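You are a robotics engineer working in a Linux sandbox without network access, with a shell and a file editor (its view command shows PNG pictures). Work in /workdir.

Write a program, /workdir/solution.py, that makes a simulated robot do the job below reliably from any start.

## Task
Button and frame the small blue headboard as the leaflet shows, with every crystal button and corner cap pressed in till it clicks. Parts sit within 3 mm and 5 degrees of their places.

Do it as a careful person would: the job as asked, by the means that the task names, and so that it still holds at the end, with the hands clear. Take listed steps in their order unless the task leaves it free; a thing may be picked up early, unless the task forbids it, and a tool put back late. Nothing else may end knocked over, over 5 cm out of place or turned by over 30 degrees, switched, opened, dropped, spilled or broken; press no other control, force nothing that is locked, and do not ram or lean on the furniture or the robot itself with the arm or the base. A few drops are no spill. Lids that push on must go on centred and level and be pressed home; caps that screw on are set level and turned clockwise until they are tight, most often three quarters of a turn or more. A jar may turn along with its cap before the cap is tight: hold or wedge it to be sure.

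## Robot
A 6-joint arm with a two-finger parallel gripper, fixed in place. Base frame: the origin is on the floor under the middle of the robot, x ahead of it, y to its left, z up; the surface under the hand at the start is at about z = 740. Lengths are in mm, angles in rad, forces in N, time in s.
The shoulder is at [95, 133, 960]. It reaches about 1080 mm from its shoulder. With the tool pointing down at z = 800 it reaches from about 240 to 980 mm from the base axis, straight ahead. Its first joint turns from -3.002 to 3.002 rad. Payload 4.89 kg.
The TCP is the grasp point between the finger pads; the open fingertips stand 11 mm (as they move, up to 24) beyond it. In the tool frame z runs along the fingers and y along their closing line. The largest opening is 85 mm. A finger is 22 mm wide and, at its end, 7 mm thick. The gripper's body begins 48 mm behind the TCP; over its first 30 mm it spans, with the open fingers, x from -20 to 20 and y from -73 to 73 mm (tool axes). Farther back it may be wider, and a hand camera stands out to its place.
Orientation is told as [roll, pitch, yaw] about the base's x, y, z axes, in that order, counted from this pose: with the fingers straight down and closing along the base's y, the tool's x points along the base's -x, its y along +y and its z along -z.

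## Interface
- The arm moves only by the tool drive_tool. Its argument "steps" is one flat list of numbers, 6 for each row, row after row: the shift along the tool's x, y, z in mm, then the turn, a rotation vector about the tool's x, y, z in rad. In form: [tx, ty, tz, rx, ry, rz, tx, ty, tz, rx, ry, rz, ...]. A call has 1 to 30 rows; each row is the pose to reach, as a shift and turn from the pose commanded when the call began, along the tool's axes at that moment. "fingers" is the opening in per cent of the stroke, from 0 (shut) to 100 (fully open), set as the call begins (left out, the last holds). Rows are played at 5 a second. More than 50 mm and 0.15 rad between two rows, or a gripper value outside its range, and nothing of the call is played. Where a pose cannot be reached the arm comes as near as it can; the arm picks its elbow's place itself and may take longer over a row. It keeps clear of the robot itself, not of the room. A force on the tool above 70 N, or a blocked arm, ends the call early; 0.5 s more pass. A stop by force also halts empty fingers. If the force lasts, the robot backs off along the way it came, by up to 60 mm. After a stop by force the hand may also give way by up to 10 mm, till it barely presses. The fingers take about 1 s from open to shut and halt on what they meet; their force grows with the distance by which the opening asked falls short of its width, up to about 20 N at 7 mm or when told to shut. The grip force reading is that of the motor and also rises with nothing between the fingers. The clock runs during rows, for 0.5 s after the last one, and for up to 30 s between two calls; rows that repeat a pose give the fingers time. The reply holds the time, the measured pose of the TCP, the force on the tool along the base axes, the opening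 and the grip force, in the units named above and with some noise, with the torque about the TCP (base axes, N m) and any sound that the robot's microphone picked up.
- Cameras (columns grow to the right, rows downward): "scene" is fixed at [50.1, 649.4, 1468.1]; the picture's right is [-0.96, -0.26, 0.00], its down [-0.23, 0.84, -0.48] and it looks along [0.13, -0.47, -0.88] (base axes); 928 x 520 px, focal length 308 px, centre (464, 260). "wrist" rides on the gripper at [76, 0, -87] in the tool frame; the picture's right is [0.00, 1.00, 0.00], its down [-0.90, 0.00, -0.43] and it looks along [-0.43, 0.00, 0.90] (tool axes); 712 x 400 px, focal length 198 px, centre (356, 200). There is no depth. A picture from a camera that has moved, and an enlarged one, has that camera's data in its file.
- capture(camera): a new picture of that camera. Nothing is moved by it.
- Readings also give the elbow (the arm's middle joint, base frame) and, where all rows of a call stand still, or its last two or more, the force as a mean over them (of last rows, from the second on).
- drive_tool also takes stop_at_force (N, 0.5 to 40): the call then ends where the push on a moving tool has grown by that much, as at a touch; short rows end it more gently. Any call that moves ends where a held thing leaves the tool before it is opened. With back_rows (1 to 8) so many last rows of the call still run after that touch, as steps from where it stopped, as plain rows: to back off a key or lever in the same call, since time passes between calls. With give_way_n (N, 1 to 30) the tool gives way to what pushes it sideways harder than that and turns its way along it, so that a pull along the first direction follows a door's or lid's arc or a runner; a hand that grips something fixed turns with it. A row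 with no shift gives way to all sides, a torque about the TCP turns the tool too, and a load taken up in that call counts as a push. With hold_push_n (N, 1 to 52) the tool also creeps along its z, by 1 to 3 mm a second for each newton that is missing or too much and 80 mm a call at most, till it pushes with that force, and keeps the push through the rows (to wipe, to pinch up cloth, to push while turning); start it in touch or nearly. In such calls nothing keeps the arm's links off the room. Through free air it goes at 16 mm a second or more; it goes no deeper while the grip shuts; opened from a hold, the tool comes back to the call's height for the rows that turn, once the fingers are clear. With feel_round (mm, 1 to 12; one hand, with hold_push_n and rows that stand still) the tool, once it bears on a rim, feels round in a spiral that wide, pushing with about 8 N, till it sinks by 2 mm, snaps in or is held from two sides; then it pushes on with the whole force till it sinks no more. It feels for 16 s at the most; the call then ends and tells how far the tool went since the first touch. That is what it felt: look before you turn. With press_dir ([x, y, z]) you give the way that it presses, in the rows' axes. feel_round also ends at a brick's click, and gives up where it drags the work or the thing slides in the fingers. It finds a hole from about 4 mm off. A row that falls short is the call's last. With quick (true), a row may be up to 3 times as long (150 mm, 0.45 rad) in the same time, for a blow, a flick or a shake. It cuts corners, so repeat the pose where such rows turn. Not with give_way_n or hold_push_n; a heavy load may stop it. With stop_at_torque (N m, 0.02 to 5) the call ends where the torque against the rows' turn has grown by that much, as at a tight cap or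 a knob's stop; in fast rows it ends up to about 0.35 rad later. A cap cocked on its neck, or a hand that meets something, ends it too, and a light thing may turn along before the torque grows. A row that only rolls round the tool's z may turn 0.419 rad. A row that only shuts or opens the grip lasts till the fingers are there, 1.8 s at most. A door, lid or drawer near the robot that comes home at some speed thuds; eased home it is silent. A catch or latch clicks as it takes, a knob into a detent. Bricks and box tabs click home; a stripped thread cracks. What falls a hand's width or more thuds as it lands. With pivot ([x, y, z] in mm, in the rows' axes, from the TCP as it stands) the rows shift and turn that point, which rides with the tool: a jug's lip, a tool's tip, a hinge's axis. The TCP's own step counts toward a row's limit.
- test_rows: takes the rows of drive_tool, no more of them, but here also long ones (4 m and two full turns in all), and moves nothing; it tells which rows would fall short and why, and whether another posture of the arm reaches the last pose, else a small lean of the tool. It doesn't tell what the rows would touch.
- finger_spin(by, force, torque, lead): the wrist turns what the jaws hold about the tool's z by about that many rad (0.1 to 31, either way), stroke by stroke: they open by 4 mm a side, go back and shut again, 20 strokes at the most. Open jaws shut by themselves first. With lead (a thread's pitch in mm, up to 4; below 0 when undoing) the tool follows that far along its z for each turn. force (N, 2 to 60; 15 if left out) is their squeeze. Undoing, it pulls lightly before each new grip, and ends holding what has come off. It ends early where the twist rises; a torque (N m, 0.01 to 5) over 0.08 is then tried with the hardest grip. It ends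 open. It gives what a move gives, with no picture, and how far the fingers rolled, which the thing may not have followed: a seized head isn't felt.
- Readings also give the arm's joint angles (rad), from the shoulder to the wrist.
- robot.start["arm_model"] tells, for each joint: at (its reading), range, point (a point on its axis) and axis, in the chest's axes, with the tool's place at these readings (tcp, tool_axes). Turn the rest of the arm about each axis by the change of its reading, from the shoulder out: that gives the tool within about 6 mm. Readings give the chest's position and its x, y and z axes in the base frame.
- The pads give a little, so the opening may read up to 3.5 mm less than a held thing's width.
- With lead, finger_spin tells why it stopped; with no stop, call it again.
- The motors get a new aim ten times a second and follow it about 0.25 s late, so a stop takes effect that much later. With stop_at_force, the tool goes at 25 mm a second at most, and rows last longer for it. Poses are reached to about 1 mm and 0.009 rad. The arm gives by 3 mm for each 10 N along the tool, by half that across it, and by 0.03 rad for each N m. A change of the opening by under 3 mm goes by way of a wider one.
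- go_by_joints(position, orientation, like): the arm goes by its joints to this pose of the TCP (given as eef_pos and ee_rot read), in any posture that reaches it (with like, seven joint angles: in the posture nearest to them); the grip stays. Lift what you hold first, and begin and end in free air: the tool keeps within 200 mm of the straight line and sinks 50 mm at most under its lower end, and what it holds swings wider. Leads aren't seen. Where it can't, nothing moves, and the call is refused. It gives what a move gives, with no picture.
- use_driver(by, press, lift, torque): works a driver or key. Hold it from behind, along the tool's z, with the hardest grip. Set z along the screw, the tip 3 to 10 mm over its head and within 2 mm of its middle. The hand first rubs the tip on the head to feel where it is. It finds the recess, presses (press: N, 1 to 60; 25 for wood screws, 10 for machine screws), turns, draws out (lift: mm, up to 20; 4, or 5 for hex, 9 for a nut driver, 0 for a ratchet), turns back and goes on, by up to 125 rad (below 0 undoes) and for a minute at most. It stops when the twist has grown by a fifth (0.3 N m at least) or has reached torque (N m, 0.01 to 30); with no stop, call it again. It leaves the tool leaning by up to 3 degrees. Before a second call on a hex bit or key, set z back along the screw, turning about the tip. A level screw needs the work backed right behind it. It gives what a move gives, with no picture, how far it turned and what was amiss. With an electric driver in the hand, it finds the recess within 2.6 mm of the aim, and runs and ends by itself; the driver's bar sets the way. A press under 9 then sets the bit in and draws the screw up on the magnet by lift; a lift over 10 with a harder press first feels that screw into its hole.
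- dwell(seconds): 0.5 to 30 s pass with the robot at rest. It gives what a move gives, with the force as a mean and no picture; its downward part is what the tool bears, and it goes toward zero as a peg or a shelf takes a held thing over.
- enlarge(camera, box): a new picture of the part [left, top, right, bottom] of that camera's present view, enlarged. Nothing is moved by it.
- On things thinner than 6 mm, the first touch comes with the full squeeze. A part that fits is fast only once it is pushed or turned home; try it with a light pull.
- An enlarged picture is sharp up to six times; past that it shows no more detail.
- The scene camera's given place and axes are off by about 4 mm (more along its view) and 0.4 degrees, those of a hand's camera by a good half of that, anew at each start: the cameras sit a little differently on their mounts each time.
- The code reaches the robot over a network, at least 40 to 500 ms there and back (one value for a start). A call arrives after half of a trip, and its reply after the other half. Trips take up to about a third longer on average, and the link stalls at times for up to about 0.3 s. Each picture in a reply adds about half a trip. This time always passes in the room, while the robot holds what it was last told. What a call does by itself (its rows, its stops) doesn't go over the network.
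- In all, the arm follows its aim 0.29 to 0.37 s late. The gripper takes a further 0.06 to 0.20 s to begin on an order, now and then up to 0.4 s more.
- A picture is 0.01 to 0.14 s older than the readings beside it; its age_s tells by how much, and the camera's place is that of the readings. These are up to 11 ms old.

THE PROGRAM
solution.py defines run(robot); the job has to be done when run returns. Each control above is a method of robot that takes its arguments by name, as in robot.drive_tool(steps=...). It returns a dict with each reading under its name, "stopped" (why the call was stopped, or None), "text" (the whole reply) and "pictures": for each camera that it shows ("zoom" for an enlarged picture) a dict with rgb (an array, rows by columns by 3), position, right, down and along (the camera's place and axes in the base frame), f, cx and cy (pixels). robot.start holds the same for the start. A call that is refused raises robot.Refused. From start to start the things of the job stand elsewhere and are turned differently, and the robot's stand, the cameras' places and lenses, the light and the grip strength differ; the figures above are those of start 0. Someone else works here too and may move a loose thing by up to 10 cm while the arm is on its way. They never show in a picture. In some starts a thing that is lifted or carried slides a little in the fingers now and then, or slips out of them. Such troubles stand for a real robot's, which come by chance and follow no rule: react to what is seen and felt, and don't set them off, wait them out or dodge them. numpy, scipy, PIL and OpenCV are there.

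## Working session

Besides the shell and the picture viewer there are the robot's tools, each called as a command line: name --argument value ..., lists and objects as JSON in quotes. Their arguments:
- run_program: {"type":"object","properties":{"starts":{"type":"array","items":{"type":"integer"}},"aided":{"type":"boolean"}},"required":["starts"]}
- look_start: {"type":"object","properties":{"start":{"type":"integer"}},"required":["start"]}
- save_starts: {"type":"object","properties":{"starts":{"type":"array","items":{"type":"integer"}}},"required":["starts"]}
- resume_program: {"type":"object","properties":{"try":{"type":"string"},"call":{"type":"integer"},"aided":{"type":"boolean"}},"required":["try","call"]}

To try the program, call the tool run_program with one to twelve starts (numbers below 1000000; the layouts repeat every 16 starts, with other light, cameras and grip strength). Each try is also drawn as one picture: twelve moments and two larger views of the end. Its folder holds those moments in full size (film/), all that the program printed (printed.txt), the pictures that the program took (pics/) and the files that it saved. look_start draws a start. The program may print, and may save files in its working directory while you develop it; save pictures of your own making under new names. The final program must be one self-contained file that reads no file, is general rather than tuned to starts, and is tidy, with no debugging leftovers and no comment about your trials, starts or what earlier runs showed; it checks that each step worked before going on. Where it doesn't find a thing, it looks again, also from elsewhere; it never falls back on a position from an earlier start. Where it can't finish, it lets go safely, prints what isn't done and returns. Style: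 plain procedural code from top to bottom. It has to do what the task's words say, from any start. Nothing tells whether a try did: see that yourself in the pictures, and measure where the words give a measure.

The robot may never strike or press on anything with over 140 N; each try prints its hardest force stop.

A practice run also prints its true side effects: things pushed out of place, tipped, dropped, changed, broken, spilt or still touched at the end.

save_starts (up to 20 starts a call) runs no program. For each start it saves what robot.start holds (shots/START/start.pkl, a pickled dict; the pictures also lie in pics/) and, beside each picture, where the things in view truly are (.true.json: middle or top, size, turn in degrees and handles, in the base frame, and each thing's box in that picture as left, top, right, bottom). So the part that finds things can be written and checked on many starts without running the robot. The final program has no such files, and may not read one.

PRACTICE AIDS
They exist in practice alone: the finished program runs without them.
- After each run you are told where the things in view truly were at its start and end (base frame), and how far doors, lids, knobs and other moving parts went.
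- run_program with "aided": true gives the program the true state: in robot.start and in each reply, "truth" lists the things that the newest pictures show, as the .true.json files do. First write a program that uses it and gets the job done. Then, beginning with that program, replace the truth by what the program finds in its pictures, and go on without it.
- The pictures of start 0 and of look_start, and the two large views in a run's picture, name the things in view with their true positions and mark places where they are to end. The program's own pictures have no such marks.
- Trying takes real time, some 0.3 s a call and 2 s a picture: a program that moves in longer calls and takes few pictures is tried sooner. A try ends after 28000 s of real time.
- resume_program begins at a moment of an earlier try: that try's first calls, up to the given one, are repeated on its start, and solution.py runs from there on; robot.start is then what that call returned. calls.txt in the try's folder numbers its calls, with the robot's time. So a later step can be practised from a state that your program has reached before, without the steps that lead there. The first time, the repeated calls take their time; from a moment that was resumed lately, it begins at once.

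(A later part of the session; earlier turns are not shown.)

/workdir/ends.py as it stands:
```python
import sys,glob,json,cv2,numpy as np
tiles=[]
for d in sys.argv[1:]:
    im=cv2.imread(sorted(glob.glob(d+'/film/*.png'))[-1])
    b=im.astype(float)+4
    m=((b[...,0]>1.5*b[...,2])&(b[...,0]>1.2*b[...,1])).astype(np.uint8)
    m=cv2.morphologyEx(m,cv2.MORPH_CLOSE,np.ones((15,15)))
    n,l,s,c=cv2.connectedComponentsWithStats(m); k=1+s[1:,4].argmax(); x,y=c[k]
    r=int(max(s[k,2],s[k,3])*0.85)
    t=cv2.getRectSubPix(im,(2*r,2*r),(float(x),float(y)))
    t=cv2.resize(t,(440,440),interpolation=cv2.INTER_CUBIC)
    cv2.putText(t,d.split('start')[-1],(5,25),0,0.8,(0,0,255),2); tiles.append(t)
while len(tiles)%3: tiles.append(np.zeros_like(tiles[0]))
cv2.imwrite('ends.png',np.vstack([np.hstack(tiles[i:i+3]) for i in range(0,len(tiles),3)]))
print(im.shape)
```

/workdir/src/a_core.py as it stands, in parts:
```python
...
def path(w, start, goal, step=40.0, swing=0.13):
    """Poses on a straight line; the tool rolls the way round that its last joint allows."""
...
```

View /workdir/ends.png

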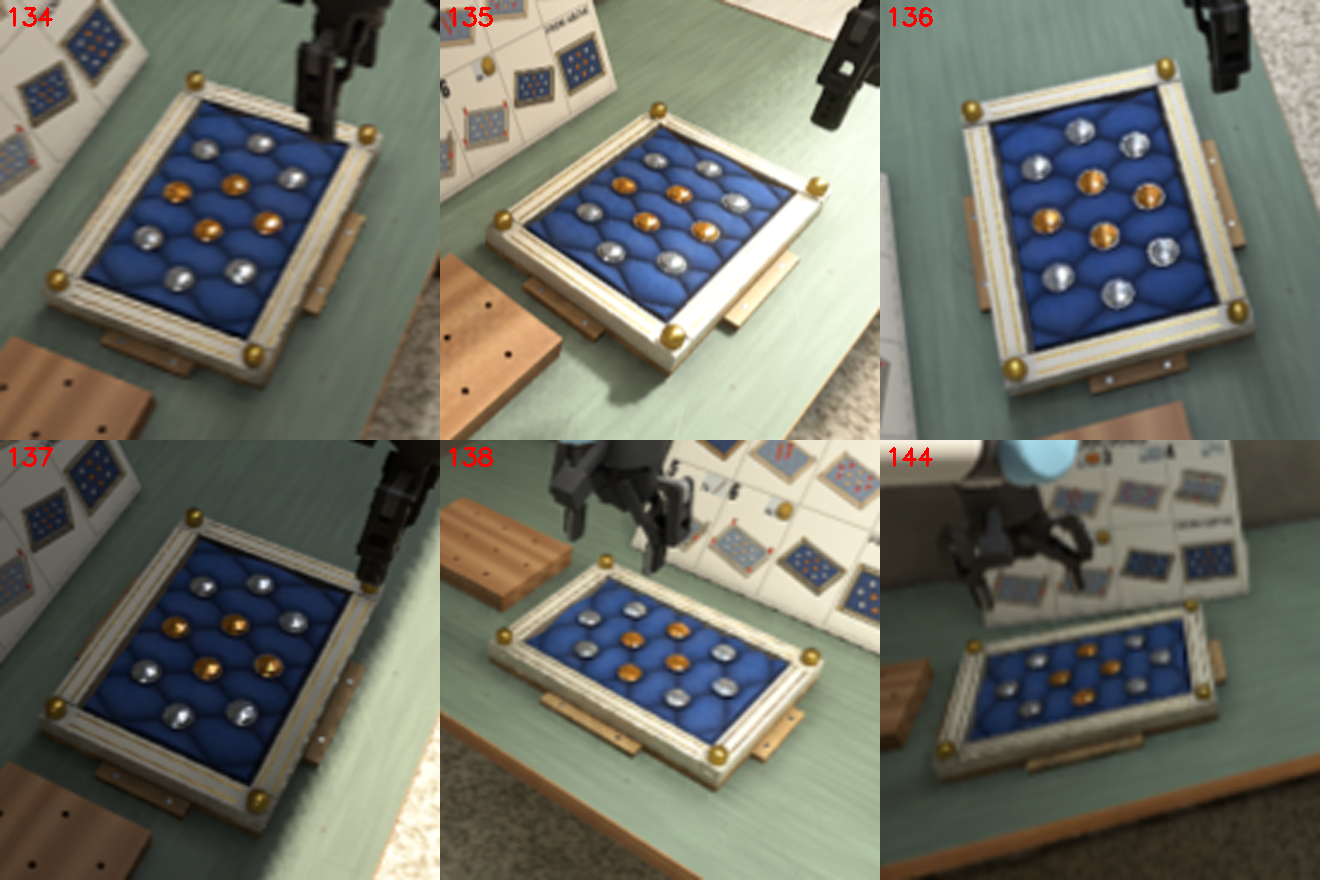

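run_program --starts '[139,140,141,142,143,145]'

```text
start 139: the program ran to its end; ended at 1394 s after 910 calls; force stops 0; side effects: none; picture: runs/037_start139/film.png
truly, at the start (base frame, mm): long frame rail middle [822.0, 115.0, 752.0], turned 41.0 degrees; short frame rail middle [739.0, 216.0, 752.0], turned 45.0 degrees; long frame rail middle [928.0, 43.0, 752.0], turned 33.0 degrees; short frame rail middle [806.0, 195.0, 752.0], turned -134.0 degrees; clear crystal button middle [194.0, 562.0, 754.0], turned -99.0 degrees; clear crystal button middle [290.0, 815.0, 754.0], turned -178.0 degrees; clear crystal button middle [230.0, 648.0, 754.0], turned -67.0 degrees; clear crystal button middle [267.0, 555.0, 754.0], turned -172.0 degrees; clear crystal button middle [206.0, 521.0, 754.0], turned -70.0 degrees; clear crystal button middle [483.0, 553.0, 750.0], turned -72.0 degrees; amber crystal button middle [143.0, 607.0, 754.0], turned -65.0 degrees; amber crystal button middle [505.0, 697.0, 754.0], turned -50.0 degrees; amber crystal button middle [584.0, 631.0, 754.0], turned -88.0 degrees; amber crystal button middle [340.0, 506.0, 754.0], turned -110.0 degrees; corner cap middle [247.0, 737.0, 748.0], turned 19.0 degrees; corner cap middle [315.0, 810.0, 748.0], turned 153.0 degrees
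truly, at the end (base frame, mm): long frame rail middle [668.0, 455.0, 764.0], turned 135.0 degrees; short frame rail middle [700.0, 267.0, 764.0], turned 45.0 degrees; long frame rail middle [511.0, 298.0, 764.0], turned 135.0 degrees; short frame rail middle [479.0, 487.0, 764.0], turned -135.0 degrees; clear crystal button middle [676.0, 367.0, 768.0], turned -144.0 degrees; clear crystal button middle [580.0, 463.0, 768.0], turned 153.0 degrees; clear crystal button middle [662.0, 304.0, 768.0], turned -112.0 degrees; clear crystal button middle [502.0, 385.0, 768.0], turned 97.0 degrees; clear crystal button middle [599.0, 289.0, 768.0], turned -25.0 degrees; clear crystal button middle [517.0, 448.0, 768.0], turned -34.0 degrees; amber crystal button middle [565.0, 400.0, 768.0], turned -108.0 degrees; amber crystal button middle [628.0, 415.0, 768.0], turned -78.0 degrees; amber crystal button middle [613.0, 352.0, 768.0], turned -102.0 degrees; amber crystal button middle [551.0, 337.0, 768.0], turned -140.0 degrees; corner cap middle [558.0, 565.0, 786.0], turned 4.0 degrees; corner cap middle [621.0, 188.0, 785.0], turned 78.0 degrees
The headboard is buttoned and framed.

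start 140: the program ran to its end; ended at 923 s after 707 calls; force stops 0; side effects: none; picture: runs/037_start140/film.png
truly, at the start (base frame, mm): long frame rail middle [941.0, 105.0, 752.0], turned 42.0 degrees; short frame rail middle [866.0, 180.0, 752.0], turned 45.0 degrees; long frame rail middle [1015.0, 43.0, 752.0], turned -143.0 degrees; short frame rail middle [890.0, 133.0, 752.0], turned 45.0 degrees; clear crystal button middle [544.0, 769.0, 754.0], turned -162.0 degrees; clear crystal button middle [750.0, 525.0, 754.0], turned -11.0 degrees; clear crystal button middle [301.0, 515.0, 754.0], turned -16.0 degrees; clear crystal button middle [363.0, 745.0, 754.0], turned -54.0 degrees; clear crystal button middle [294.0, 670.0, 754.0], turned 63.0 degrees; clear crystal button middle [691.0, 579.0, 754.0], turned 31.0 degrees; amber crystal button middle [317.0, 578.0, 754.0], turned -29.0 degrees; amber crystal button middle [409.0, 400.0, 754.0], turned 172.0 degrees; amber crystal button middle [612.0, 658.0, 754.0], turned -123.0 degrees; amber crystal button middle [467.0, 474.0, 754.0], turned -142.0 degrees; corner cap middle [345.0, 488.0, 748.0], turned 118.0 degrees; corner cap middle [243.0, 638.0, 748.0], turned -127.0 degrees
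truly, at the end (base frame, mm): long frame rail middle [617.0, 263.0, 764.0], turned 135.0 degrees; short frame rail middle [586.0, 452.0, 764.0], turned 45.0 degrees; long frame rail middle [774.0, 420.0, 764.0], turned 135.0 degrees; short frame rail middle [806.0, 232.0, 764.0], turned 45.0 degrees; clear crystal button middle [609.0, 351.0, 768.0], turned 168.0 degrees; clear crystal button middle [623.0, 414.0, 768.0], turned -12.0 degrees; clear crystal button middle [768.0, 269.0, 768.0], turned -61.0 degrees; clear crystal button middle [705.0, 254.0, 768.0], turned -100.0 degrees; clear crystal button middle [686.0, 428.0, 768.0], turned 32.0 degrees; clear crystal button middle [783.0, 332.0, 768.0], turned 14.0 degrees; amber crystal button middle [657.0, 302.0, 768.0], turned -76.0 degrees; amber crystal button middle [735.0, 380.0, 768.0], turned 156.0 degrees; amber crystal button middle [720.0, 317.0, 768.0], turned -152.0 degrees; amber crystal button middle [672.0, 365.0, 768.0], turned -159.0 degrees; corner cap middle [507.0, 373.0, 785.0], turned 104.0 degrees; corner cap middle [884.0, 310.0, 786.0], turned 174.0 degrees
The headboard is buttoned and framed.

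start 141: the program ran to its end; ended at 1085 s after 701 calls; force stops 0; side effects: none; picture: runs/037_start141/film.png
truly, at the start (base frame, mm): long frame rail middle [848.0, 16.0, 752.0], turned 48.0 degrees; short frame rail middle [804.0, 126.0, 752.0], turned 50.0 degrees; long frame rail middle [1020.0, -13.0, 752.0], turned -167.0 degrees; short frame rail middle [819.0, 62.0, 752.0], turned 45.0 degrees; clear crystal button middle [411.0, 393.0, 754.0], turned -173.0 degrees; clear crystal button middle [585.0, 549.0, 754.0], turned 103.0 degrees; clear crystal button middle [264.0, 519.0, 754.0], turned 140.0 degrees; clear crystal button middle [503.0, 610.0, 754.0], turned 44.0 degrees; clear crystal button middle [184.0, 506.0, 754.0], turned -81.0 degrees; clear crystal button middle [320.0, 291.0, 754.0], turned -178.0 degrees; amber crystal button middle [238.0, 652.0, 750.0], turned -32.0 degrees; amber crystal button middle [291.0, 412.0, 750.0], turned -16.0 degrees; amber crystal button middle [221.0, 434.0, 754.0], turned -144.0 degrees; amber crystal button middle [346.0, 682.0, 754.0], turned -121.0 degrees; corner cap middle [264.0, 664.0, 748.0], turned 2.0 degrees; corner cap middle [551.0, 693.0, 748.0], turned 121.0 degrees
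truly, at the end (base frame, mm): long frame rail middle [545.0, 193.0, 764.0], turned 135.0 degrees; short frame rail middle [514.0, 382.0, 764.0], turned 45.0 degrees; long frame rail middle [703.0, 350.0, 764.0], turned 135.0 degrees; short frame rail middle [734.0, 161.0, 764.0], turned 45.0 degrees; clear crystal button middle [552.0, 343.0, 768.0], turned 174.0 degrees; clear crystal button middle [711.0, 262.0, 768.0], turned 74.0 degrees; clear crystal button middle [615.0, 358.0, 768.0], turned 114.0 degrees; clear crystal button middle [633.0, 184.0, 768.0], turned -1.0 degrees; clear crystal button middle [696.0, 199.0, 768.0], turned -143.0 degrees; clear crystal button middle [537.0, 280.0, 768.0], turned 168.0 degrees; amber crystal button middle [600.0, 295.0, 768.0], turned -84.0 degrees; amber crystal button middle [585.0, 232.0, 768.0], turned -41.0 degrees; amber crystal button middle [663.0, 310.0, 768.0], turned 169.0 degrees; amber crystal button middle [648.0, 247.0, 768.0], turned -166.0 degrees; corner cap middle [655.0, 82.0, 785.0], turned -72.0 degrees; corner cap middle [592.0, 460.0, 785.0], turned 105.0 degrees
The headboard is buttoned and framed.

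start 142: the program ran to its end; ended at 982 s after 750 calls; force stops 0; side effects: none; picture: runs/037_start142/film.png
truly, at the start (base frame, mm): long frame rail middle [922.0, 66.0, 752.0], turned 45.0 degrees; short frame rail middle [842.0, 171.0, 752.0], turned 51.0 degrees; long frame rail middle [989.0, -37.0, 752.0], turned 24.0 degrees; short frame rail middle [825.0, 65.0, 752.0], turned 47.0 degrees; clear crystal button middle [276.0, 551.0, 754.0], turned -69.0 degrees; clear crystal button middle [314.0, 730.0, 750.0], turned -98.0 degrees; clear crystal button middle [314.0, 373.0, 754.0], turned -18.0 degrees; clear crystal button middle [349.0, 503.0, 754.0], turned -150.0 degrees; clear crystal button middle [296.0, 479.0, 754.0], turned -13.0 degrees; clear crystal button middle [462.0, 404.0, 754.0], turned 8.0 degrees; amber crystal button middle [371.0, 349.0, 754.0], turned -147.0 degrees; amber crystal button middle [630.0, 578.0, 754.0], turned -60.0 degrees; amber crystal button middle [264.0, 633.0, 754.0], turned 143.0 degrees; amber crystal button middle [529.0, 703.0, 754.0], turned -92.0 degrees; corner cap middle [297.0, 400.0, 748.0], turned -116.0 degrees; corner cap middle [333.0, 747.0, 748.0], turned 168.0 degrees
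truly, at the end (base frame, mm): long frame rail middle [582.0, 227.0, 764.0], turned 135.0 degrees; short frame rail middle [770.0, 195.0, 764.0], turned 45.0 degrees; long frame rail middle [739.0, 384.0, 764.0], turned 135.0 degrees; short frame rail middle [551.0, 416.0, 764.0], turned 45.0 degrees; clear crystal button middle [669.0, 219.0, 768.0], turned -115.0 degrees; clear crystal button middle [573.0, 315.0, 768.0], turned -110.0 degrees; clear crystal button middle [588.0, 378.0, 768.0], turned -33.0 degrees; clear crystal button middle [732.0, 233.0, 768.0], turned 169.0 degrees; clear crystal button middle [651.0, 393.0, 768.0], turned -41.0 degrees; clear crystal button middle [747.0, 296.0, 768.0], turned -6.0 degrees; amber crystal button middle [699.0, 344.0, 768.0], turned -161.0 degrees; amber crystal button middle [636.0, 330.0, 768.0], turned -73.0 degrees; amber crystal button middle [621.0, 267.0, 768.0], turned 100.0 degrees; amber crystal button middle [684.0, 282.0, 768.0], turned -120.0 degrees; corner cap middle [849.0, 274.0, 785.0], turned -176.0 degrees; corner cap middle [629.0, 495.0, 786.0], turned 152.0 degrees
The headboard is buttoned and framed.

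start 143: the program ran to its end; ended at 1248 s after 785 calls; force stops 0; side effects: none; picture: runs/037_start143/film.png
truly, at the start (base frame, mm): long frame rail middle [822.0, 165.0, 752.0], turned 60.0 degrees; short frame rail middle [981.0, 56.0, 752.0], turned -147.0 degrees; long frame rail middle [904.0, 119.0, 752.0], turned 45.0 degrees; short frame rail middle [523.0, 249.0, 752.0], turned -37.0 degrees; clear crystal button middle [354.0, 450.0, 754.0], turned 162.0 degrees; clear crystal button middle [429.0, 835.0, 754.0], turned -91.0 degrees; clear crystal button middle [512.0, 774.0, 754.0], turned 23.0 degrees; clear crystal button middle [223.0, 713.0, 754.0], turned -80.0 degrees; clear crystal button middle [465.0, 542.0, 754.0], turned 41.0 degrees; clear crystal button middle [410.0, 487.0, 754.0], turned 108.0 degrees; amber crystal button middle [212.0, 578.0, 754.0], turned 99.0 degrees; amber crystal button middle [309.0, 533.0, 754.0], turned -108.0 degrees; amber crystal button middle [379.0, 581.0, 754.0], turned -49.0 degrees; amber crystal button middle [276.0, 634.0, 754.0], turned 1.0 degrees; corner cap middle [245.0, 776.0, 748.0], turned -55.0 degrees; corner cap middle [537.0, 715.0, 748.0], turned 147.0 degrees
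truly, at the end (base frame, mm): long frame rail middle [545.0, 333.0, 764.0], turned 135.0 degrees; short frame rail middle [514.0, 522.0, 764.0], turned -135.0 degrees; long frame rail middle [702.0, 490.0, 764.0], turned 135.0 degrees; short frame rail middle [734.0, 301.0, 764.0], turned 45.0 degrees; clear crystal button middle [711.0, 403.0, 768.0], turned 148.0 degrees; clear crystal button middle [633.0, 325.0, 768.0], turned -145.0 degrees; clear crystal button middle [537.0, 421.0, 768.0], turned 9.0 degrees; clear crystal button middle [552.0, 484.0, 768.0], turned 160.0 degrees; clear crystal button middle [614.0, 499.0, 768.0], turned 24.0 degrees; clear crystal button middle [696.0, 340.0, 768.0], turned 75.0 degrees; amber crystal button middle [663.0, 451.0, 768.0], turned 67.0 degrees; amber crystal button middle [600.0, 436.0, 768.0], turned -136.0 degrees; amber crystal button middle [585.0, 373.0, 768.0], turned -114.0 degrees; amber crystal button middle [648.0, 388.0, 768.0], turned -28.0 degrees; corner cap middle [656.0, 223.0, 785.0], turned -130.0 degrees; corner cap middle [592.0, 601.0, 786.0], turned 147.0 degrees
The headboard is buttoned and framed.

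start 145: the program ran to its end; ended at 1155 s after 860 calls; force stops 0; side effects: none; picture: runs/037_start145/film.png
truly, at the start (base frame, mm): long frame rail middle [921.0, 191.0, 752.0], turned 45.0 degrees; short frame rail middle [806.0, 280.0, 752.0], turned -136.0 degrees; long frame rail middle [959.0, 120.0, 752.0], turned 39.0 degrees; short frame rail middle [907.0, 261.0, 752.0], turned 45.0 degrees; clear crystal button middle [223.0, 740.0, 754.0], turned -129.0 degrees; clear crystal button middle [494.0, 288.0, 754.0], turned 179.0 degrees; clear crystal button middle [375.0, 497.0, 754.0], turned -52.0 degrees; clear crystal button middle [645.0, 645.0, 754.0], turned -92.0 degrees; clear crystal button middle [311.0, 482.0, 754.0], turned 52.0 degrees; clear crystal button middle [275.0, 601.0, 754.0], turned 130.0 degrees; amber crystal button middle [416.0, 831.0, 754.0], turned 123.0 degrees; amber crystal button middle [298.0, 665.0, 754.0], turned -173.0 degrees; amber crystal button middle [510.0, 753.0, 754.0], turned 160.0 degrees; amber crystal button middle [279.0, 733.0, 754.0], turned 47.0 degrees; corner cap middle [315.0, 600.0, 748.0], turned -28.0 degrees; corner cap middle [383.0, 396.0, 748.0], turned -164.0 degrees
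truly, at the end (base frame, mm): long frame rail middle [545.0, 334.0, 764.0], turned 135.0 degrees; short frame rail middle [514.0, 523.0, 764.0], turned -135.0 degrees; long frame rail middle [703.0, 491.0, 764.0], turned 135.0 degrees; short frame rail middle [735.0, 302.0, 764.0], turned 45.0 degrees; clear crystal button middle [537.0, 421.0, 768.0], turned -175.0 degrees; clear crystal button middle [711.0, 403.0, 768.0], turned -78.0 degrees; clear crystal button middle [696.0, 340.0, 768.0], turned -80.0 degrees; clear crystal button middle [552.0, 484.0, 768.0], turned -93.0 degrees; clear crystal button middle [614.0, 499.0, 768.0], turned 37.0 degrees; clear crystal button middle [633.0, 325.0, 768.0], turned 98.0 degrees; amber crystal button middle [585.0, 373.0, 768.0], turned -11.0 degrees; amber crystal button middle [600.0, 436.0, 768.0], turned 159.0 degrees; amber crystal button middle [648.0, 388.0, 768.0], turned 136.0 degrees; amber crystal button middle [663.0, 451.0, 768.0], turned 17.0 degrees; corner cap middle [656.0, 223.0, 785.0], turned -73.0 degrees; corner cap middle [813.0, 381.0, 785.0], turned -164.0 degrees
The headboard is buttoned and framed.
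```

```bash
cd /workdir; for d in runs/037*; do echo $d; cat $d/printed.txt | cut -c1-200; done; python3 ends.py runs/037*
```

```text
runs/037_start139
The headboard is buttoned and framed.
runs/037_start140
The headboard is buttoned and framed.
runs/037_start141
The headboard is buttoned and framed.
runs/037_start142
The headboard is buttoned and framed.
runs/037_start143
The headboard is buttoned and framed.
runs/037_start145
The headboard is buttoned and framed.
(400, 640, 3)
```

View /workdir/ends.png

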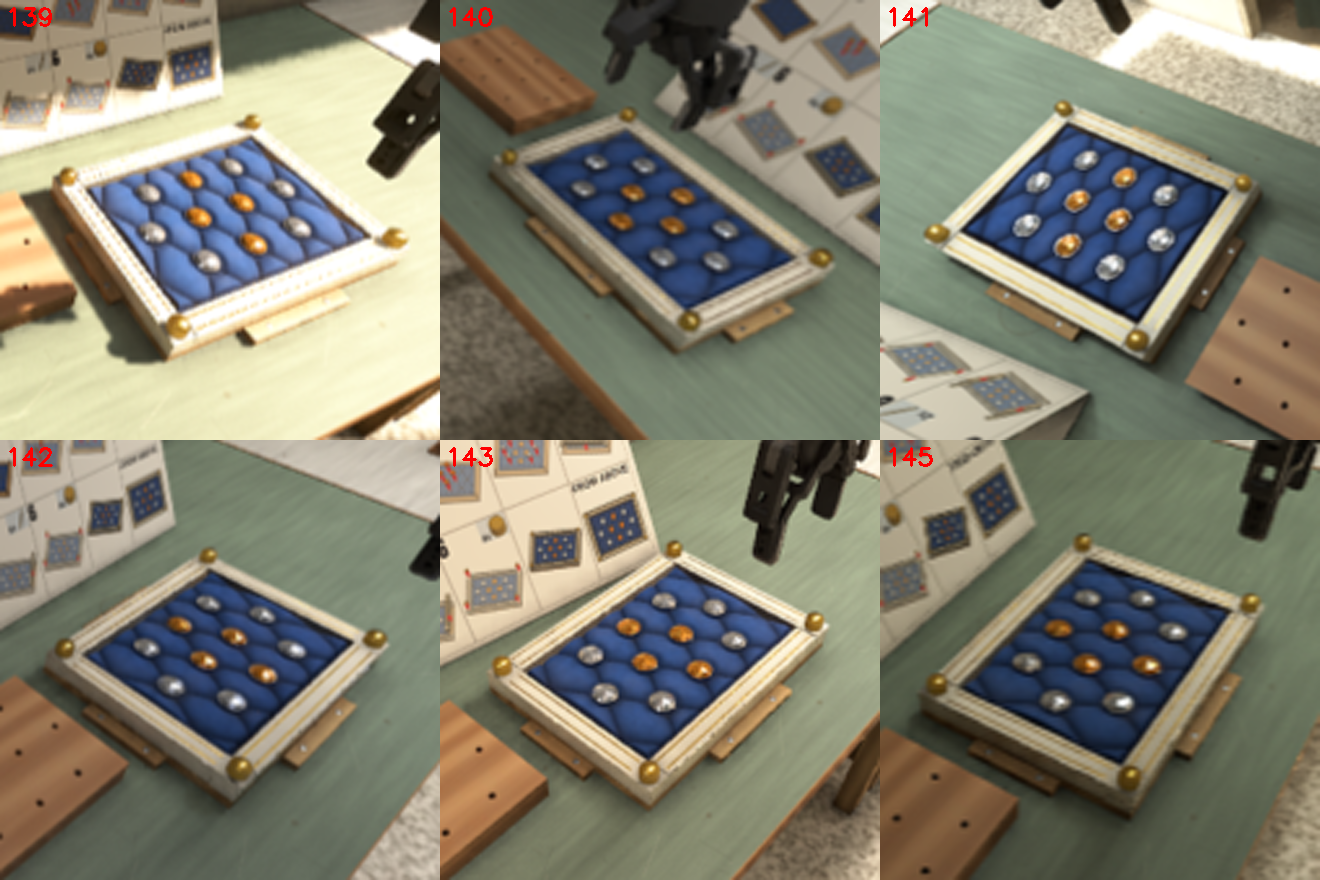

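run_program --starts '[146,147,148,149,500001,730130]'

```text
start 146: the program ran to its end; ended at 1225 s after 770 calls; force stops 0; side effects: none; picture: runs/038_start146/film.png
truly, at the start (base frame, mm): long frame rail middle [975.0, 1.0, 752.0], turned 42.0 degrees; short frame rail middle [903.0, 152.0, 752.0], turned 43.0 degrees; long frame rail middle [1068.0, -55.0, 752.0], turned 50.0 degrees; short frame rail middle [906.0, 45.0, 752.0], turned 54.0 degrees; clear crystal button middle [426.0, 698.0, 754.0], turned -46.0 degrees; clear crystal button middle [417.0, 383.0, 754.0], turned 76.0 degrees; clear crystal button middle [636.0, 505.0, 754.0], turned -152.0 degrees; clear crystal button middle [434.0, 314.0, 754.0], turned -59.0 degrees; clear crystal button middle [528.0, 665.0, 754.0], turned 3.0 degrees; clear crystal button middle [543.0, 403.0, 757.0], turned -142.0 degrees; amber crystal button middle [583.0, 447.0, 754.0], turned 57.0 degrees; amber crystal button middle [379.0, 486.0, 754.0], turned -103.0 degrees; amber crystal button middle [332.0, 339.0, 754.0], turned 28.0 degrees; amber crystal button middle [565.0, 610.0, 754.0], turned -125.0 degrees; corner cap middle [313.0, 474.0, 748.0], turned 66.0 degrees; corner cap middle [313.0, 386.0, 748.0], turned -157.0 degrees
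truly, at the end (base frame, mm): long frame rail middle [773.0, 350.0, 764.0], turned 135.0 degrees; short frame rail middle [584.0, 382.0, 764.0], turned 45.0 degrees; long frame rail middle [616.0, 192.0, 764.0], turned -45.0 degrees; short frame rail middle [805.0, 160.0, 764.0], turned 45.0 degrees; clear crystal button middle [767.0, 199.0, 768.0], turned -89.0 degrees; clear crystal button middle [623.0, 343.0, 768.0], turned 62.0 degrees; clear crystal button middle [782.0, 262.0, 768.0], turned -169.0 degrees; clear crystal button middle [686.0, 358.0, 768.0], turned -49.0 degrees; clear crystal button middle [704.0, 184.0, 768.0], turned -42.0 degrees; clear crystal button middle [608.0, 280.0, 768.0], turned -138.0 degrees; amber crystal button middle [719.0, 247.0, 768.0], turned 42.0 degrees; amber crystal button middle [671.0, 295.0, 768.0], turned -132.0 degrees; amber crystal button middle [656.0, 232.0, 768.0], turned -8.0 degrees; amber crystal button middle [734.0, 310.0, 768.0], turned -153.0 degrees; corner cap middle [883.0, 239.0, 785.0], turned 55.0 degrees; corner cap middle [506.0, 303.0, 786.0], turned -158.0 degrees
The headboard is buttoned and framed.

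start 147: the program ran to its end; ended at 1203 s after 845 calls; force stops 0; side effects: none; picture: runs/038_start147/film.png
truly, at the start (base frame, mm): long frame rail middle [911.0, 47.0, 752.0], turned 45.0 degrees; short frame rail middle [766.0, 82.0, 752.0], turned 42.0 degrees; long frame rail middle [1020.0, 31.0, 752.0], turned 40.0 degrees; short frame rail middle [886.0, 128.0, 752.0], turned -134.0 degrees; clear crystal button middle [342.0, 453.0, 754.0], turned -42.0 degrees; clear crystal button middle [477.0, 264.0, 754.0], turned 180.0 degrees; clear crystal button middle [264.0, 523.0, 754.0], turned 54.0 degrees; clear crystal button middle [433.0, 421.0, 754.0], turned -157.0 degrees; clear crystal button middle [531.0, 688.0, 754.0], turned 153.0 degrees; clear crystal button middle [587.0, 590.0, 754.0], turned 14.0 degrees; amber crystal button middle [332.0, 732.0, 750.0], turned -175.0 degrees; amber crystal button middle [307.0, 675.0, 754.0], turned 98.0 degrees; amber crystal button middle [343.0, 517.0, 754.0], turned -139.0 degrees; amber crystal button middle [445.0, 738.0, 754.0], turned -153.0 degrees; corner cap middle [447.0, 383.0, 748.0], turned -171.0 degrees; corner cap middle [675.0, 509.0, 748.0], turned -53.0 degrees
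truly, at the end (base frame, mm): long frame rail middle [582.0, 226.0, 764.0], turned 135.0 degrees; short frame rail middle [771.0, 195.0, 764.0], turned 45.0 degrees; long frame rail middle [739.0, 384.0, 764.0], turned 135.0 degrees; short frame rail middle [550.0, 416.0, 764.0], turned -135.0 degrees; clear crystal button middle [651.0, 393.0, 768.0], turned -56.0 degrees; clear crystal button middle [732.0, 233.0, 768.0], turned 162.0 degrees; clear crystal button middle [588.0, 378.0, 768.0], turned 27.0 degrees; clear crystal button middle [747.0, 296.0, 768.0], turned -174.0 degrees; clear crystal button middle [669.0, 219.0, 768.0], turned 107.0 degrees; clear crystal button middle [573.0, 315.0, 768.0], turned -69.0 degrees; amber crystal button middle [621.0, 267.0, 768.0], turned 136.0 degrees; amber crystal button middle [699.0, 344.0, 768.0], turned 54.0 degrees; amber crystal button middle [684.0, 282.0, 768.0], turned -170.0 degrees; amber crystal button middle [636.0, 330.0, 768.0], turned 179.0 degrees; corner cap middle [628.0, 495.0, 786.0], turned 174.0 degrees; corner cap middle [471.0, 337.0, 785.0], turned -55.0 degrees
The headboard is buttoned and framed.

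start 148: the program ran to its end; ended at 1005 s after 762 calls; force stops 0; side effects: none; picture: runs/038_start148/film.png
truly, at the start (base frame, mm): long frame rail middle [895.0, 0.0, 752.0], turned 49.0 degrees; short frame rail middle [651.0, 126.0, 752.0], turned 43.0 degrees; long frame rail middle [838.0, 81.0, 752.0], turned 32.0 degrees; short frame rail middle [718.0, 100.0, 752.0], turned 43.0 degrees; clear crystal button middle [365.0, 430.0, 751.0], turned -41.0 degrees; clear crystal button middle [276.0, 376.0, 754.0], turned -144.0 degrees; clear crystal button middle [239.0, 436.0, 754.0], turned -5.0 degrees; clear crystal button middle [44.0, 458.0, 754.0], turned -65.0 degrees; clear crystal button middle [544.0, 523.0, 754.0], turned -88.0 degrees; clear crystal button middle [462.0, 577.0, 754.0], turned -154.0 degrees; amber crystal button middle [243.0, 699.0, 754.0], turned -9.0 degrees; amber crystal button middle [165.0, 400.0, 754.0], turned -90.0 degrees; amber crystal button middle [137.0, 598.0, 754.0], turned 132.0 degrees; amber crystal button middle [340.0, 727.0, 754.0], turned 46.0 degrees; corner cap middle [70.0, 547.0, 748.0], turned 146.0 degrees; corner cap middle [56.0, 485.0, 748.0], turned -58.0 degrees
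truly, at the end (base frame, mm): long frame rail middle [596.0, 385.0, 764.0], turned 135.0 degrees; short frame rail middle [628.0, 196.0, 764.0], turned 45.0 degrees; long frame rail middle [438.0, 227.0, 764.0], turned 135.0 degrees; short frame rail middle [407.0, 417.0, 764.0], turned 45.0 degrees; clear crystal button middle [430.0, 315.0, 768.0], turned -86.0 degrees; clear crystal button middle [445.0, 378.0, 768.0], turned -154.0 degrees; clear crystal button middle [527.0, 219.0, 768.0], turned -50.0 degrees; clear crystal button middle [508.0, 393.0, 768.0], turned -109.0 degrees; clear crystal button middle [604.0, 297.0, 768.0], turned -102.0 degrees; clear crystal button middle [590.0, 234.0, 768.0], turned 176.0 degrees; amber crystal button middle [493.0, 330.0, 768.0], turned -53.0 degrees; amber crystal button middle [479.0, 267.0, 768.0], turned -134.0 degrees; amber crystal button middle [541.0, 282.0, 768.0], turned 61.0 degrees; amber crystal button middle [556.0, 345.0, 768.0], turned 30.0 degrees; corner cap middle [549.0, 117.0, 785.0], turned 56.0 degrees; corner cap middle [329.0, 338.0, 785.0], turned -73.0 degrees
The headboard is buttoned and framed.

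start 149: the program ran to its end; ended at 928 s after 682 calls; force stops 0; side effects: none; picture: runs/038_start149/film.png
truly, at the start (base frame, mm): long frame rail middle [881.0, -33.0, 752.0], turned 48.0 degrees; short frame rail middle [836.0, 92.0, 752.0], turned 52.0 degrees; long frame rail middle [1027.0, -24.0, 752.0], turned 36.0 degrees; short frame rail middle [847.0, 12.0, 752.0], turned 43.0 degrees; clear crystal button middle [177.0, 433.0, 750.0], turned -131.0 degrees; clear crystal button middle [391.0, 323.0, 754.0], turned 4.0 degrees; clear crystal button middle [430.0, 379.0, 754.0], turned -124.0 degrees; clear crystal button middle [219.0, 520.0, 754.0], turned 67.0 degrees; clear crystal button middle [494.0, 607.0, 754.0], turned -92.0 degrees; clear crystal button middle [371.0, 404.0, 754.0], turned 57.0 degrees; amber crystal button middle [303.0, 330.0, 754.0], turned -136.0 degrees; amber crystal button middle [614.0, 523.0, 754.0], turned -47.0 degrees; amber crystal button middle [297.0, 590.0, 754.0], turned -118.0 degrees; amber crystal button middle [292.0, 497.0, 754.0], turned -24.0 degrees; corner cap middle [251.0, 363.0, 748.0], turned 63.0 degrees; corner cap middle [748.0, 404.0, 748.0], turned 148.0 degrees
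truly, at the end (base frame, mm): long frame rail middle [738.0, 314.0, 764.0], turned 135.0 degrees; short frame rail middle [550.0, 346.0, 764.0], turned 45.0 degrees; long frame rail middle [581.0, 157.0, 764.0], turned 135.0 degrees; short frame rail middle [770.0, 125.0, 764.0], turned 45.0 degrees; clear crystal button middle [573.0, 245.0, 768.0], turned -139.0 degrees; clear crystal button middle [732.0, 163.0, 768.0], turned -26.0 degrees; clear crystal button middle [651.0, 322.0, 768.0], turned -139.0 degrees; clear crystal button middle [669.0, 148.0, 768.0], turned 5.0 degrees; clear crystal button middle [747.0, 226.0, 768.0], turned -122.0 degrees; clear crystal button middle [588.0, 307.0, 768.0], turned 38.0 degrees; amber crystal button middle [621.0, 196.0, 768.0], turned -168.0 degrees; amber crystal button middle [684.0, 211.0, 768.0], turned -86.0 degrees; amber crystal button middle [699.0, 274.0, 768.0], turned -162.0 degrees; amber crystal button middle [636.0, 259.0, 768.0], turned -70.0 degrees; corner cap middle [692.0, 47.0, 785.0], turned 1.0 degrees; corner cap middle [849.0, 204.0, 785.0], turned 132.0 degrees
The headboard is buttoned and framed.

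start 500001: the program ran to its end; ended at 1032 s after 757 calls; force stops 0; side effects: none; picture: runs/038_start500001/film.png
truly, at the start (base frame, mm): long frame rail middle [921.0, 191.0, 752.0], turned 45.0 degrees; short frame rail middle [806.0, 281.0, 752.0], turned -136.0 degrees; long frame rail middle [958.0, 120.0, 752.0], turned 39.0 degrees; short frame rail middle [907.0, 261.0, 752.0], turned 45.0 degrees; clear crystal button middle [223.0, 740.0, 754.0], turned -129.0 degrees; clear crystal button middle [494.0, 289.0, 754.0], turned 180.0 degrees; clear crystal button middle [375.0, 497.0, 754.0], turned -52.0 degrees; clear crystal button middle [645.0, 645.0, 754.0], turned -92.0 degrees; clear crystal button middle [311.0, 483.0, 754.0], turned 52.0 degrees; clear crystal button middle [275.0, 601.0, 754.0], turned 131.0 degrees; amber crystal button middle [416.0, 831.0, 754.0], turned 123.0 degrees; amber crystal button middle [298.0, 665.0, 754.0], turned -173.0 degrees; amber crystal button middle [510.0, 753.0, 754.0], turned 161.0 degrees; amber crystal button middle [279.0, 733.0, 754.0], turned 47.0 degrees; corner cap middle [315.0, 600.0, 748.0], turned -28.0 degrees; corner cap middle [383.0, 396.0, 748.0], turned -164.0 degrees
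truly, at the end (base frame, mm): long frame rail middle [702.0, 492.0, 764.0], turned -45.0 degrees; short frame rail middle [734.0, 303.0, 764.0], turned -135.0 degrees; long frame rail middle [545.0, 334.0, 764.0], turned 135.0 degrees; short frame rail middle [514.0, 524.0, 764.0], turned 45.0 degrees; clear crystal button middle [710.0, 403.0, 768.0], turned -176.0 degrees; clear crystal button middle [695.0, 340.0, 768.0], turned 178.0 degrees; clear crystal button middle [632.0, 325.0, 768.0], turned -82.0 degrees; clear crystal button middle [614.0, 499.0, 768.0], turned -93.0 degrees; clear crystal button middle [551.0, 485.0, 768.0], turned 36.0 degrees; clear crystal button middle [536.0, 422.0, 768.0], turned 96.0 degrees; amber crystal button middle [647.0, 388.0, 768.0], turned 92.0 degrees; amber crystal button middle [584.0, 374.0, 768.0], turned 100.0 degrees; amber crystal button middle [662.0, 451.0, 768.0], turned 131.0 degrees; amber crystal button middle [599.0, 437.0, 768.0], turned 14.0 degrees; corner cap middle [655.0, 224.0, 785.0], turned -103.0 degrees; corner cap middle [812.0, 380.0, 785.0], turned -147.0 degrees
The headboard is buttoned and framed.

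start 730130: the program ran to its end; ended at 1484 s after 1035 calls; force stops 0; side effects: none; picture: runs/038_start730130/film.png
truly, at the start (base frame, mm): long frame rail middle [975.0, 1.0, 752.0], turned 42.0 degrees; short frame rail middle [903.0, 152.0, 752.0], turned 43.0 degrees; long frame rail middle [1068.0, -55.0, 752.0], turned 50.0 degrees; short frame rail middle [906.0, 45.0, 752.0], turned 54.0 degrees; clear crystal button middle [426.0, 698.0, 754.0], turned -45.0 degrees; clear crystal button middle [417.0, 383.0, 754.0], turned 76.0 degrees; clear crystal button middle [636.0, 505.0, 754.0], turned -152.0 degrees; clear crystal button middle [434.0, 314.0, 754.0], turned -59.0 degrees; clear crystal button middle [528.0, 665.0, 754.0], turned 3.0 degrees; clear crystal button middle [543.0, 403.0, 757.0], turned -142.0 degrees; amber crystal button middle [583.0, 447.0, 754.0], turned 57.0 degrees; amber crystal button middle [379.0, 487.0, 754.0], turned -103.0 degrees; amber crystal button middle [332.0, 339.0, 754.0], turned 28.0 degrees; amber crystal button middle [565.0, 610.0, 754.0], turned -125.0 degrees; corner cap middle [312.0, 474.0, 748.0], turned 66.0 degrees; corner cap middle [313.0, 386.0, 748.0], turned -157.0 degrees
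truly, at the end (base frame, mm): long frame rail middle [774.0, 350.0, 764.0], turned 135.0 degrees; short frame rail middle [805.0, 161.0, 764.0], turned 45.0 degrees; long frame rail middle [616.0, 193.0, 764.0], turned 135.0 degrees; short frame rail middle [584.0, 382.0, 764.0], turned 45.0 degrees; clear crystal button middle [623.0, 343.0, 768.0], turned -75.0 degrees; clear crystal button middle [782.0, 262.0, 768.0], turned 18.0 degrees; clear crystal button middle [704.0, 184.0, 768.0], turned -93.0 degrees; clear crystal button middle [686.0, 358.0, 768.0], turned -30.0 degrees; clear crystal button middle [767.0, 199.0, 768.0], turned -47.0 degrees; clear crystal button middle [608.0, 281.0, 768.0], turned -146.0 degrees; amber crystal button middle [671.0, 295.0, 768.0], turned 41.0 degrees; amber crystal button middle [734.0, 310.0, 768.0], turned -131.0 degrees; amber crystal button middle [719.0, 247.0, 768.0], turned -3.0 degrees; amber crystal button middle [656.0, 232.0, 768.0], turned -175.0 degrees; corner cap middle [664.0, 460.0, 785.0], turned -1.0 degrees; corner cap middle [727.0, 83.0, 785.0], turned 157.0 degrees
A button slipped out of the fingers; looking for it.
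A cap slipped out of the fingers; looking for it.
The headboard is buttoned and framed.
```

```bash
cd /workdir; for d in runs/038*; do echo $d; cat $d/printed.txt | cut -c1-200; done; python3 ends.py runs/038*; cmp solution.py final_v3.py && echo same; grep -n "open(\|pickle\|truth\|import \|trial\|earlier\|start [0-9]" solution.py; grep -n "print(" solution.py; grep -n "#" solution.py | grep -v -- "-----"
```

```text
runs/038_start146
The headboard is buttoned and framed.
runs/038_start147
The headboard is buttoned and framed.
runs/038_start148
The headboard is buttoned and framed.
runs/038_start149
The headboard is buttoned and framed.
runs/038_start500001
The headboard is buttoned and framed.
runs/038_start730130
A button slipped out of the fingers; looking for it.
A cap slipped out of the fingers; looking for it.
The headboard is buttoned and framed.
(400, 640, 3)
same
2:from collections import Counter
3:from types import SimpleNamespace
5:import cv2
6:import numpy as np
7:from scipy.optimize import least_squares
8:from scipy.spatial.transform import Rotation
1357:        print(f"A {w.held.shape.name} slipped out of the fingers; looking for it.")
1778:        print("The headboard is buttoned and framed.")
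1781:        print(f"Not finished: {trouble}. Still to fit:", ", ".join(f"{count} x {name}" for name, count in left.items()))
12:GIVE = np.array([0.15, 0.15, 0.3])      # mm per N along the tool's axes
346:    # Views far apart tell the camera's roll from the headboard's turn; low ones tell its tilt from its shift.
369:# A shape is a table of edge pieces: place, direction times length, the normals of the two faces that meet there,
370:# and how plainly it shows as a crease (0: only where it is the outline).
1168:        # A fallen rail is held by its upper rim, so that its corner can reach the table when it is rolled over.
1185:        # Slide the pads towards the part's head, then as far up as the surface beneath them asks.
1278:    # From the tilts between the steady ones a part falls towards upright when it is let go.
1738:# The leaflet's steps in their order: the part, its colour, its place and turn on the headboard, its height above the
1739:# table, how far its top stands above that, and how far above home it meets its socket or dowel.
```

View /workdir/ends.png

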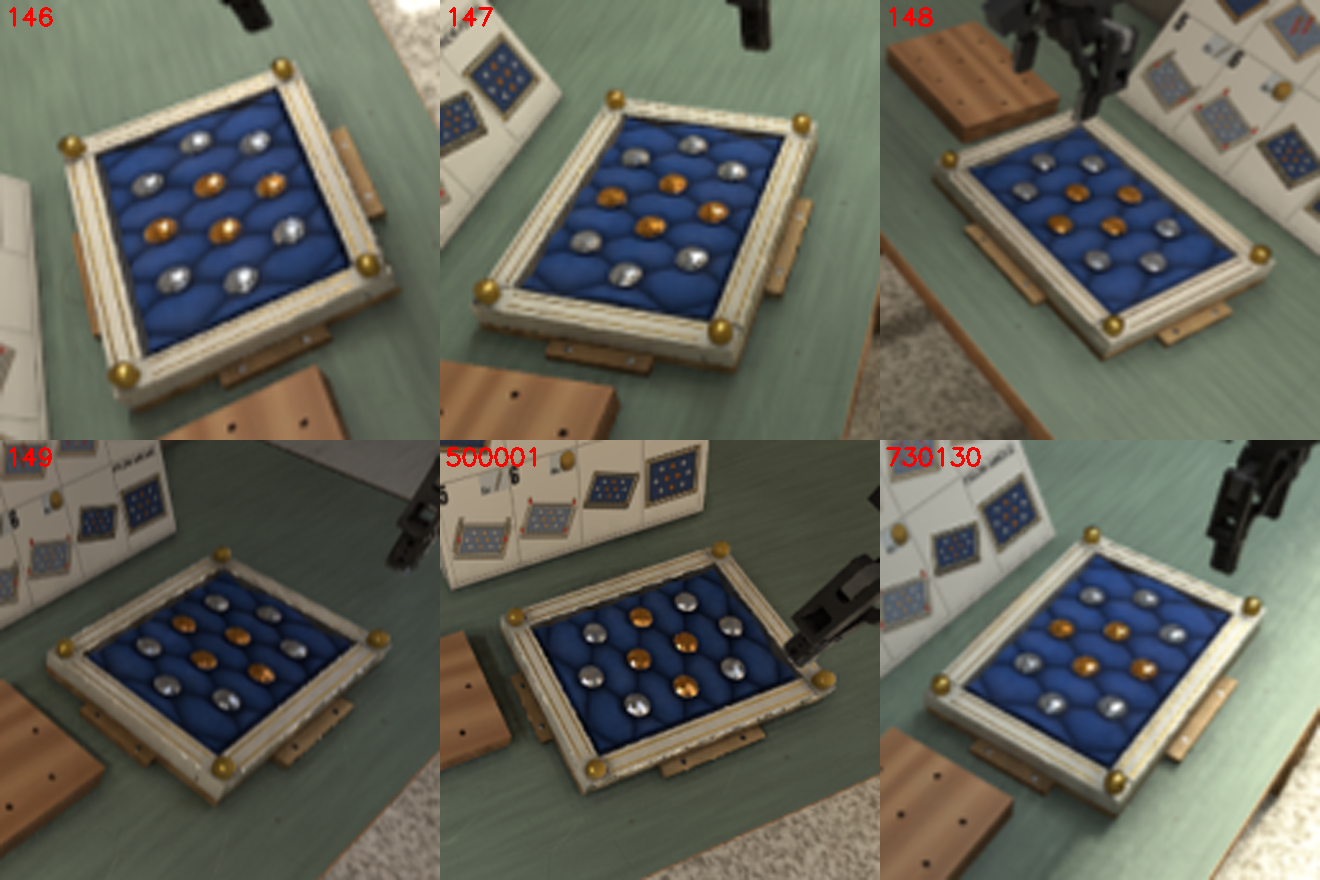

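```bash
cd /workdir && python3 - <<'E'
import cv2,glob,os,numpy as np
d='runs/038_start148'
fs=sorted(glob.glob(d+'/pics/*.png'),key=lambda f:int(os.path.basename(f).split('_')[0]))
a=cv2.imread(fs[-1]); f=cv2.imread(d+'/film.png'); print(f.shape,a.shape)
f=f[int(f.shape[0]*0.55):]; s=1200/f.shape[1]; f=cv2.resize(f,None,fx=s,fy=s)
a=cv2.resize(a,(600,337)); a=np.hstack([a,np.zeros((337,f.shape[1]-600,3),np.uint8)])
cv2.imwrite('o.png',np.vstack([f,a]))
E
```

```text
(1000, 1280, 3) (400, 712, 3)
```

View /workdir/o.png

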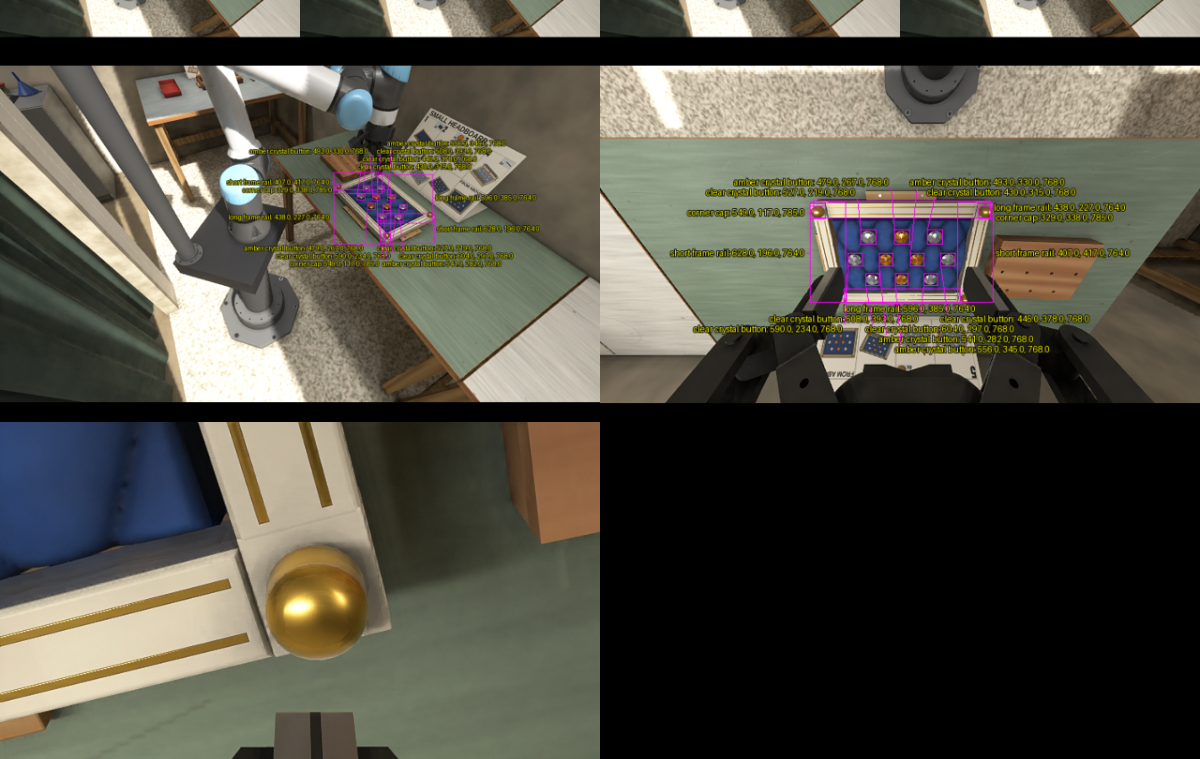

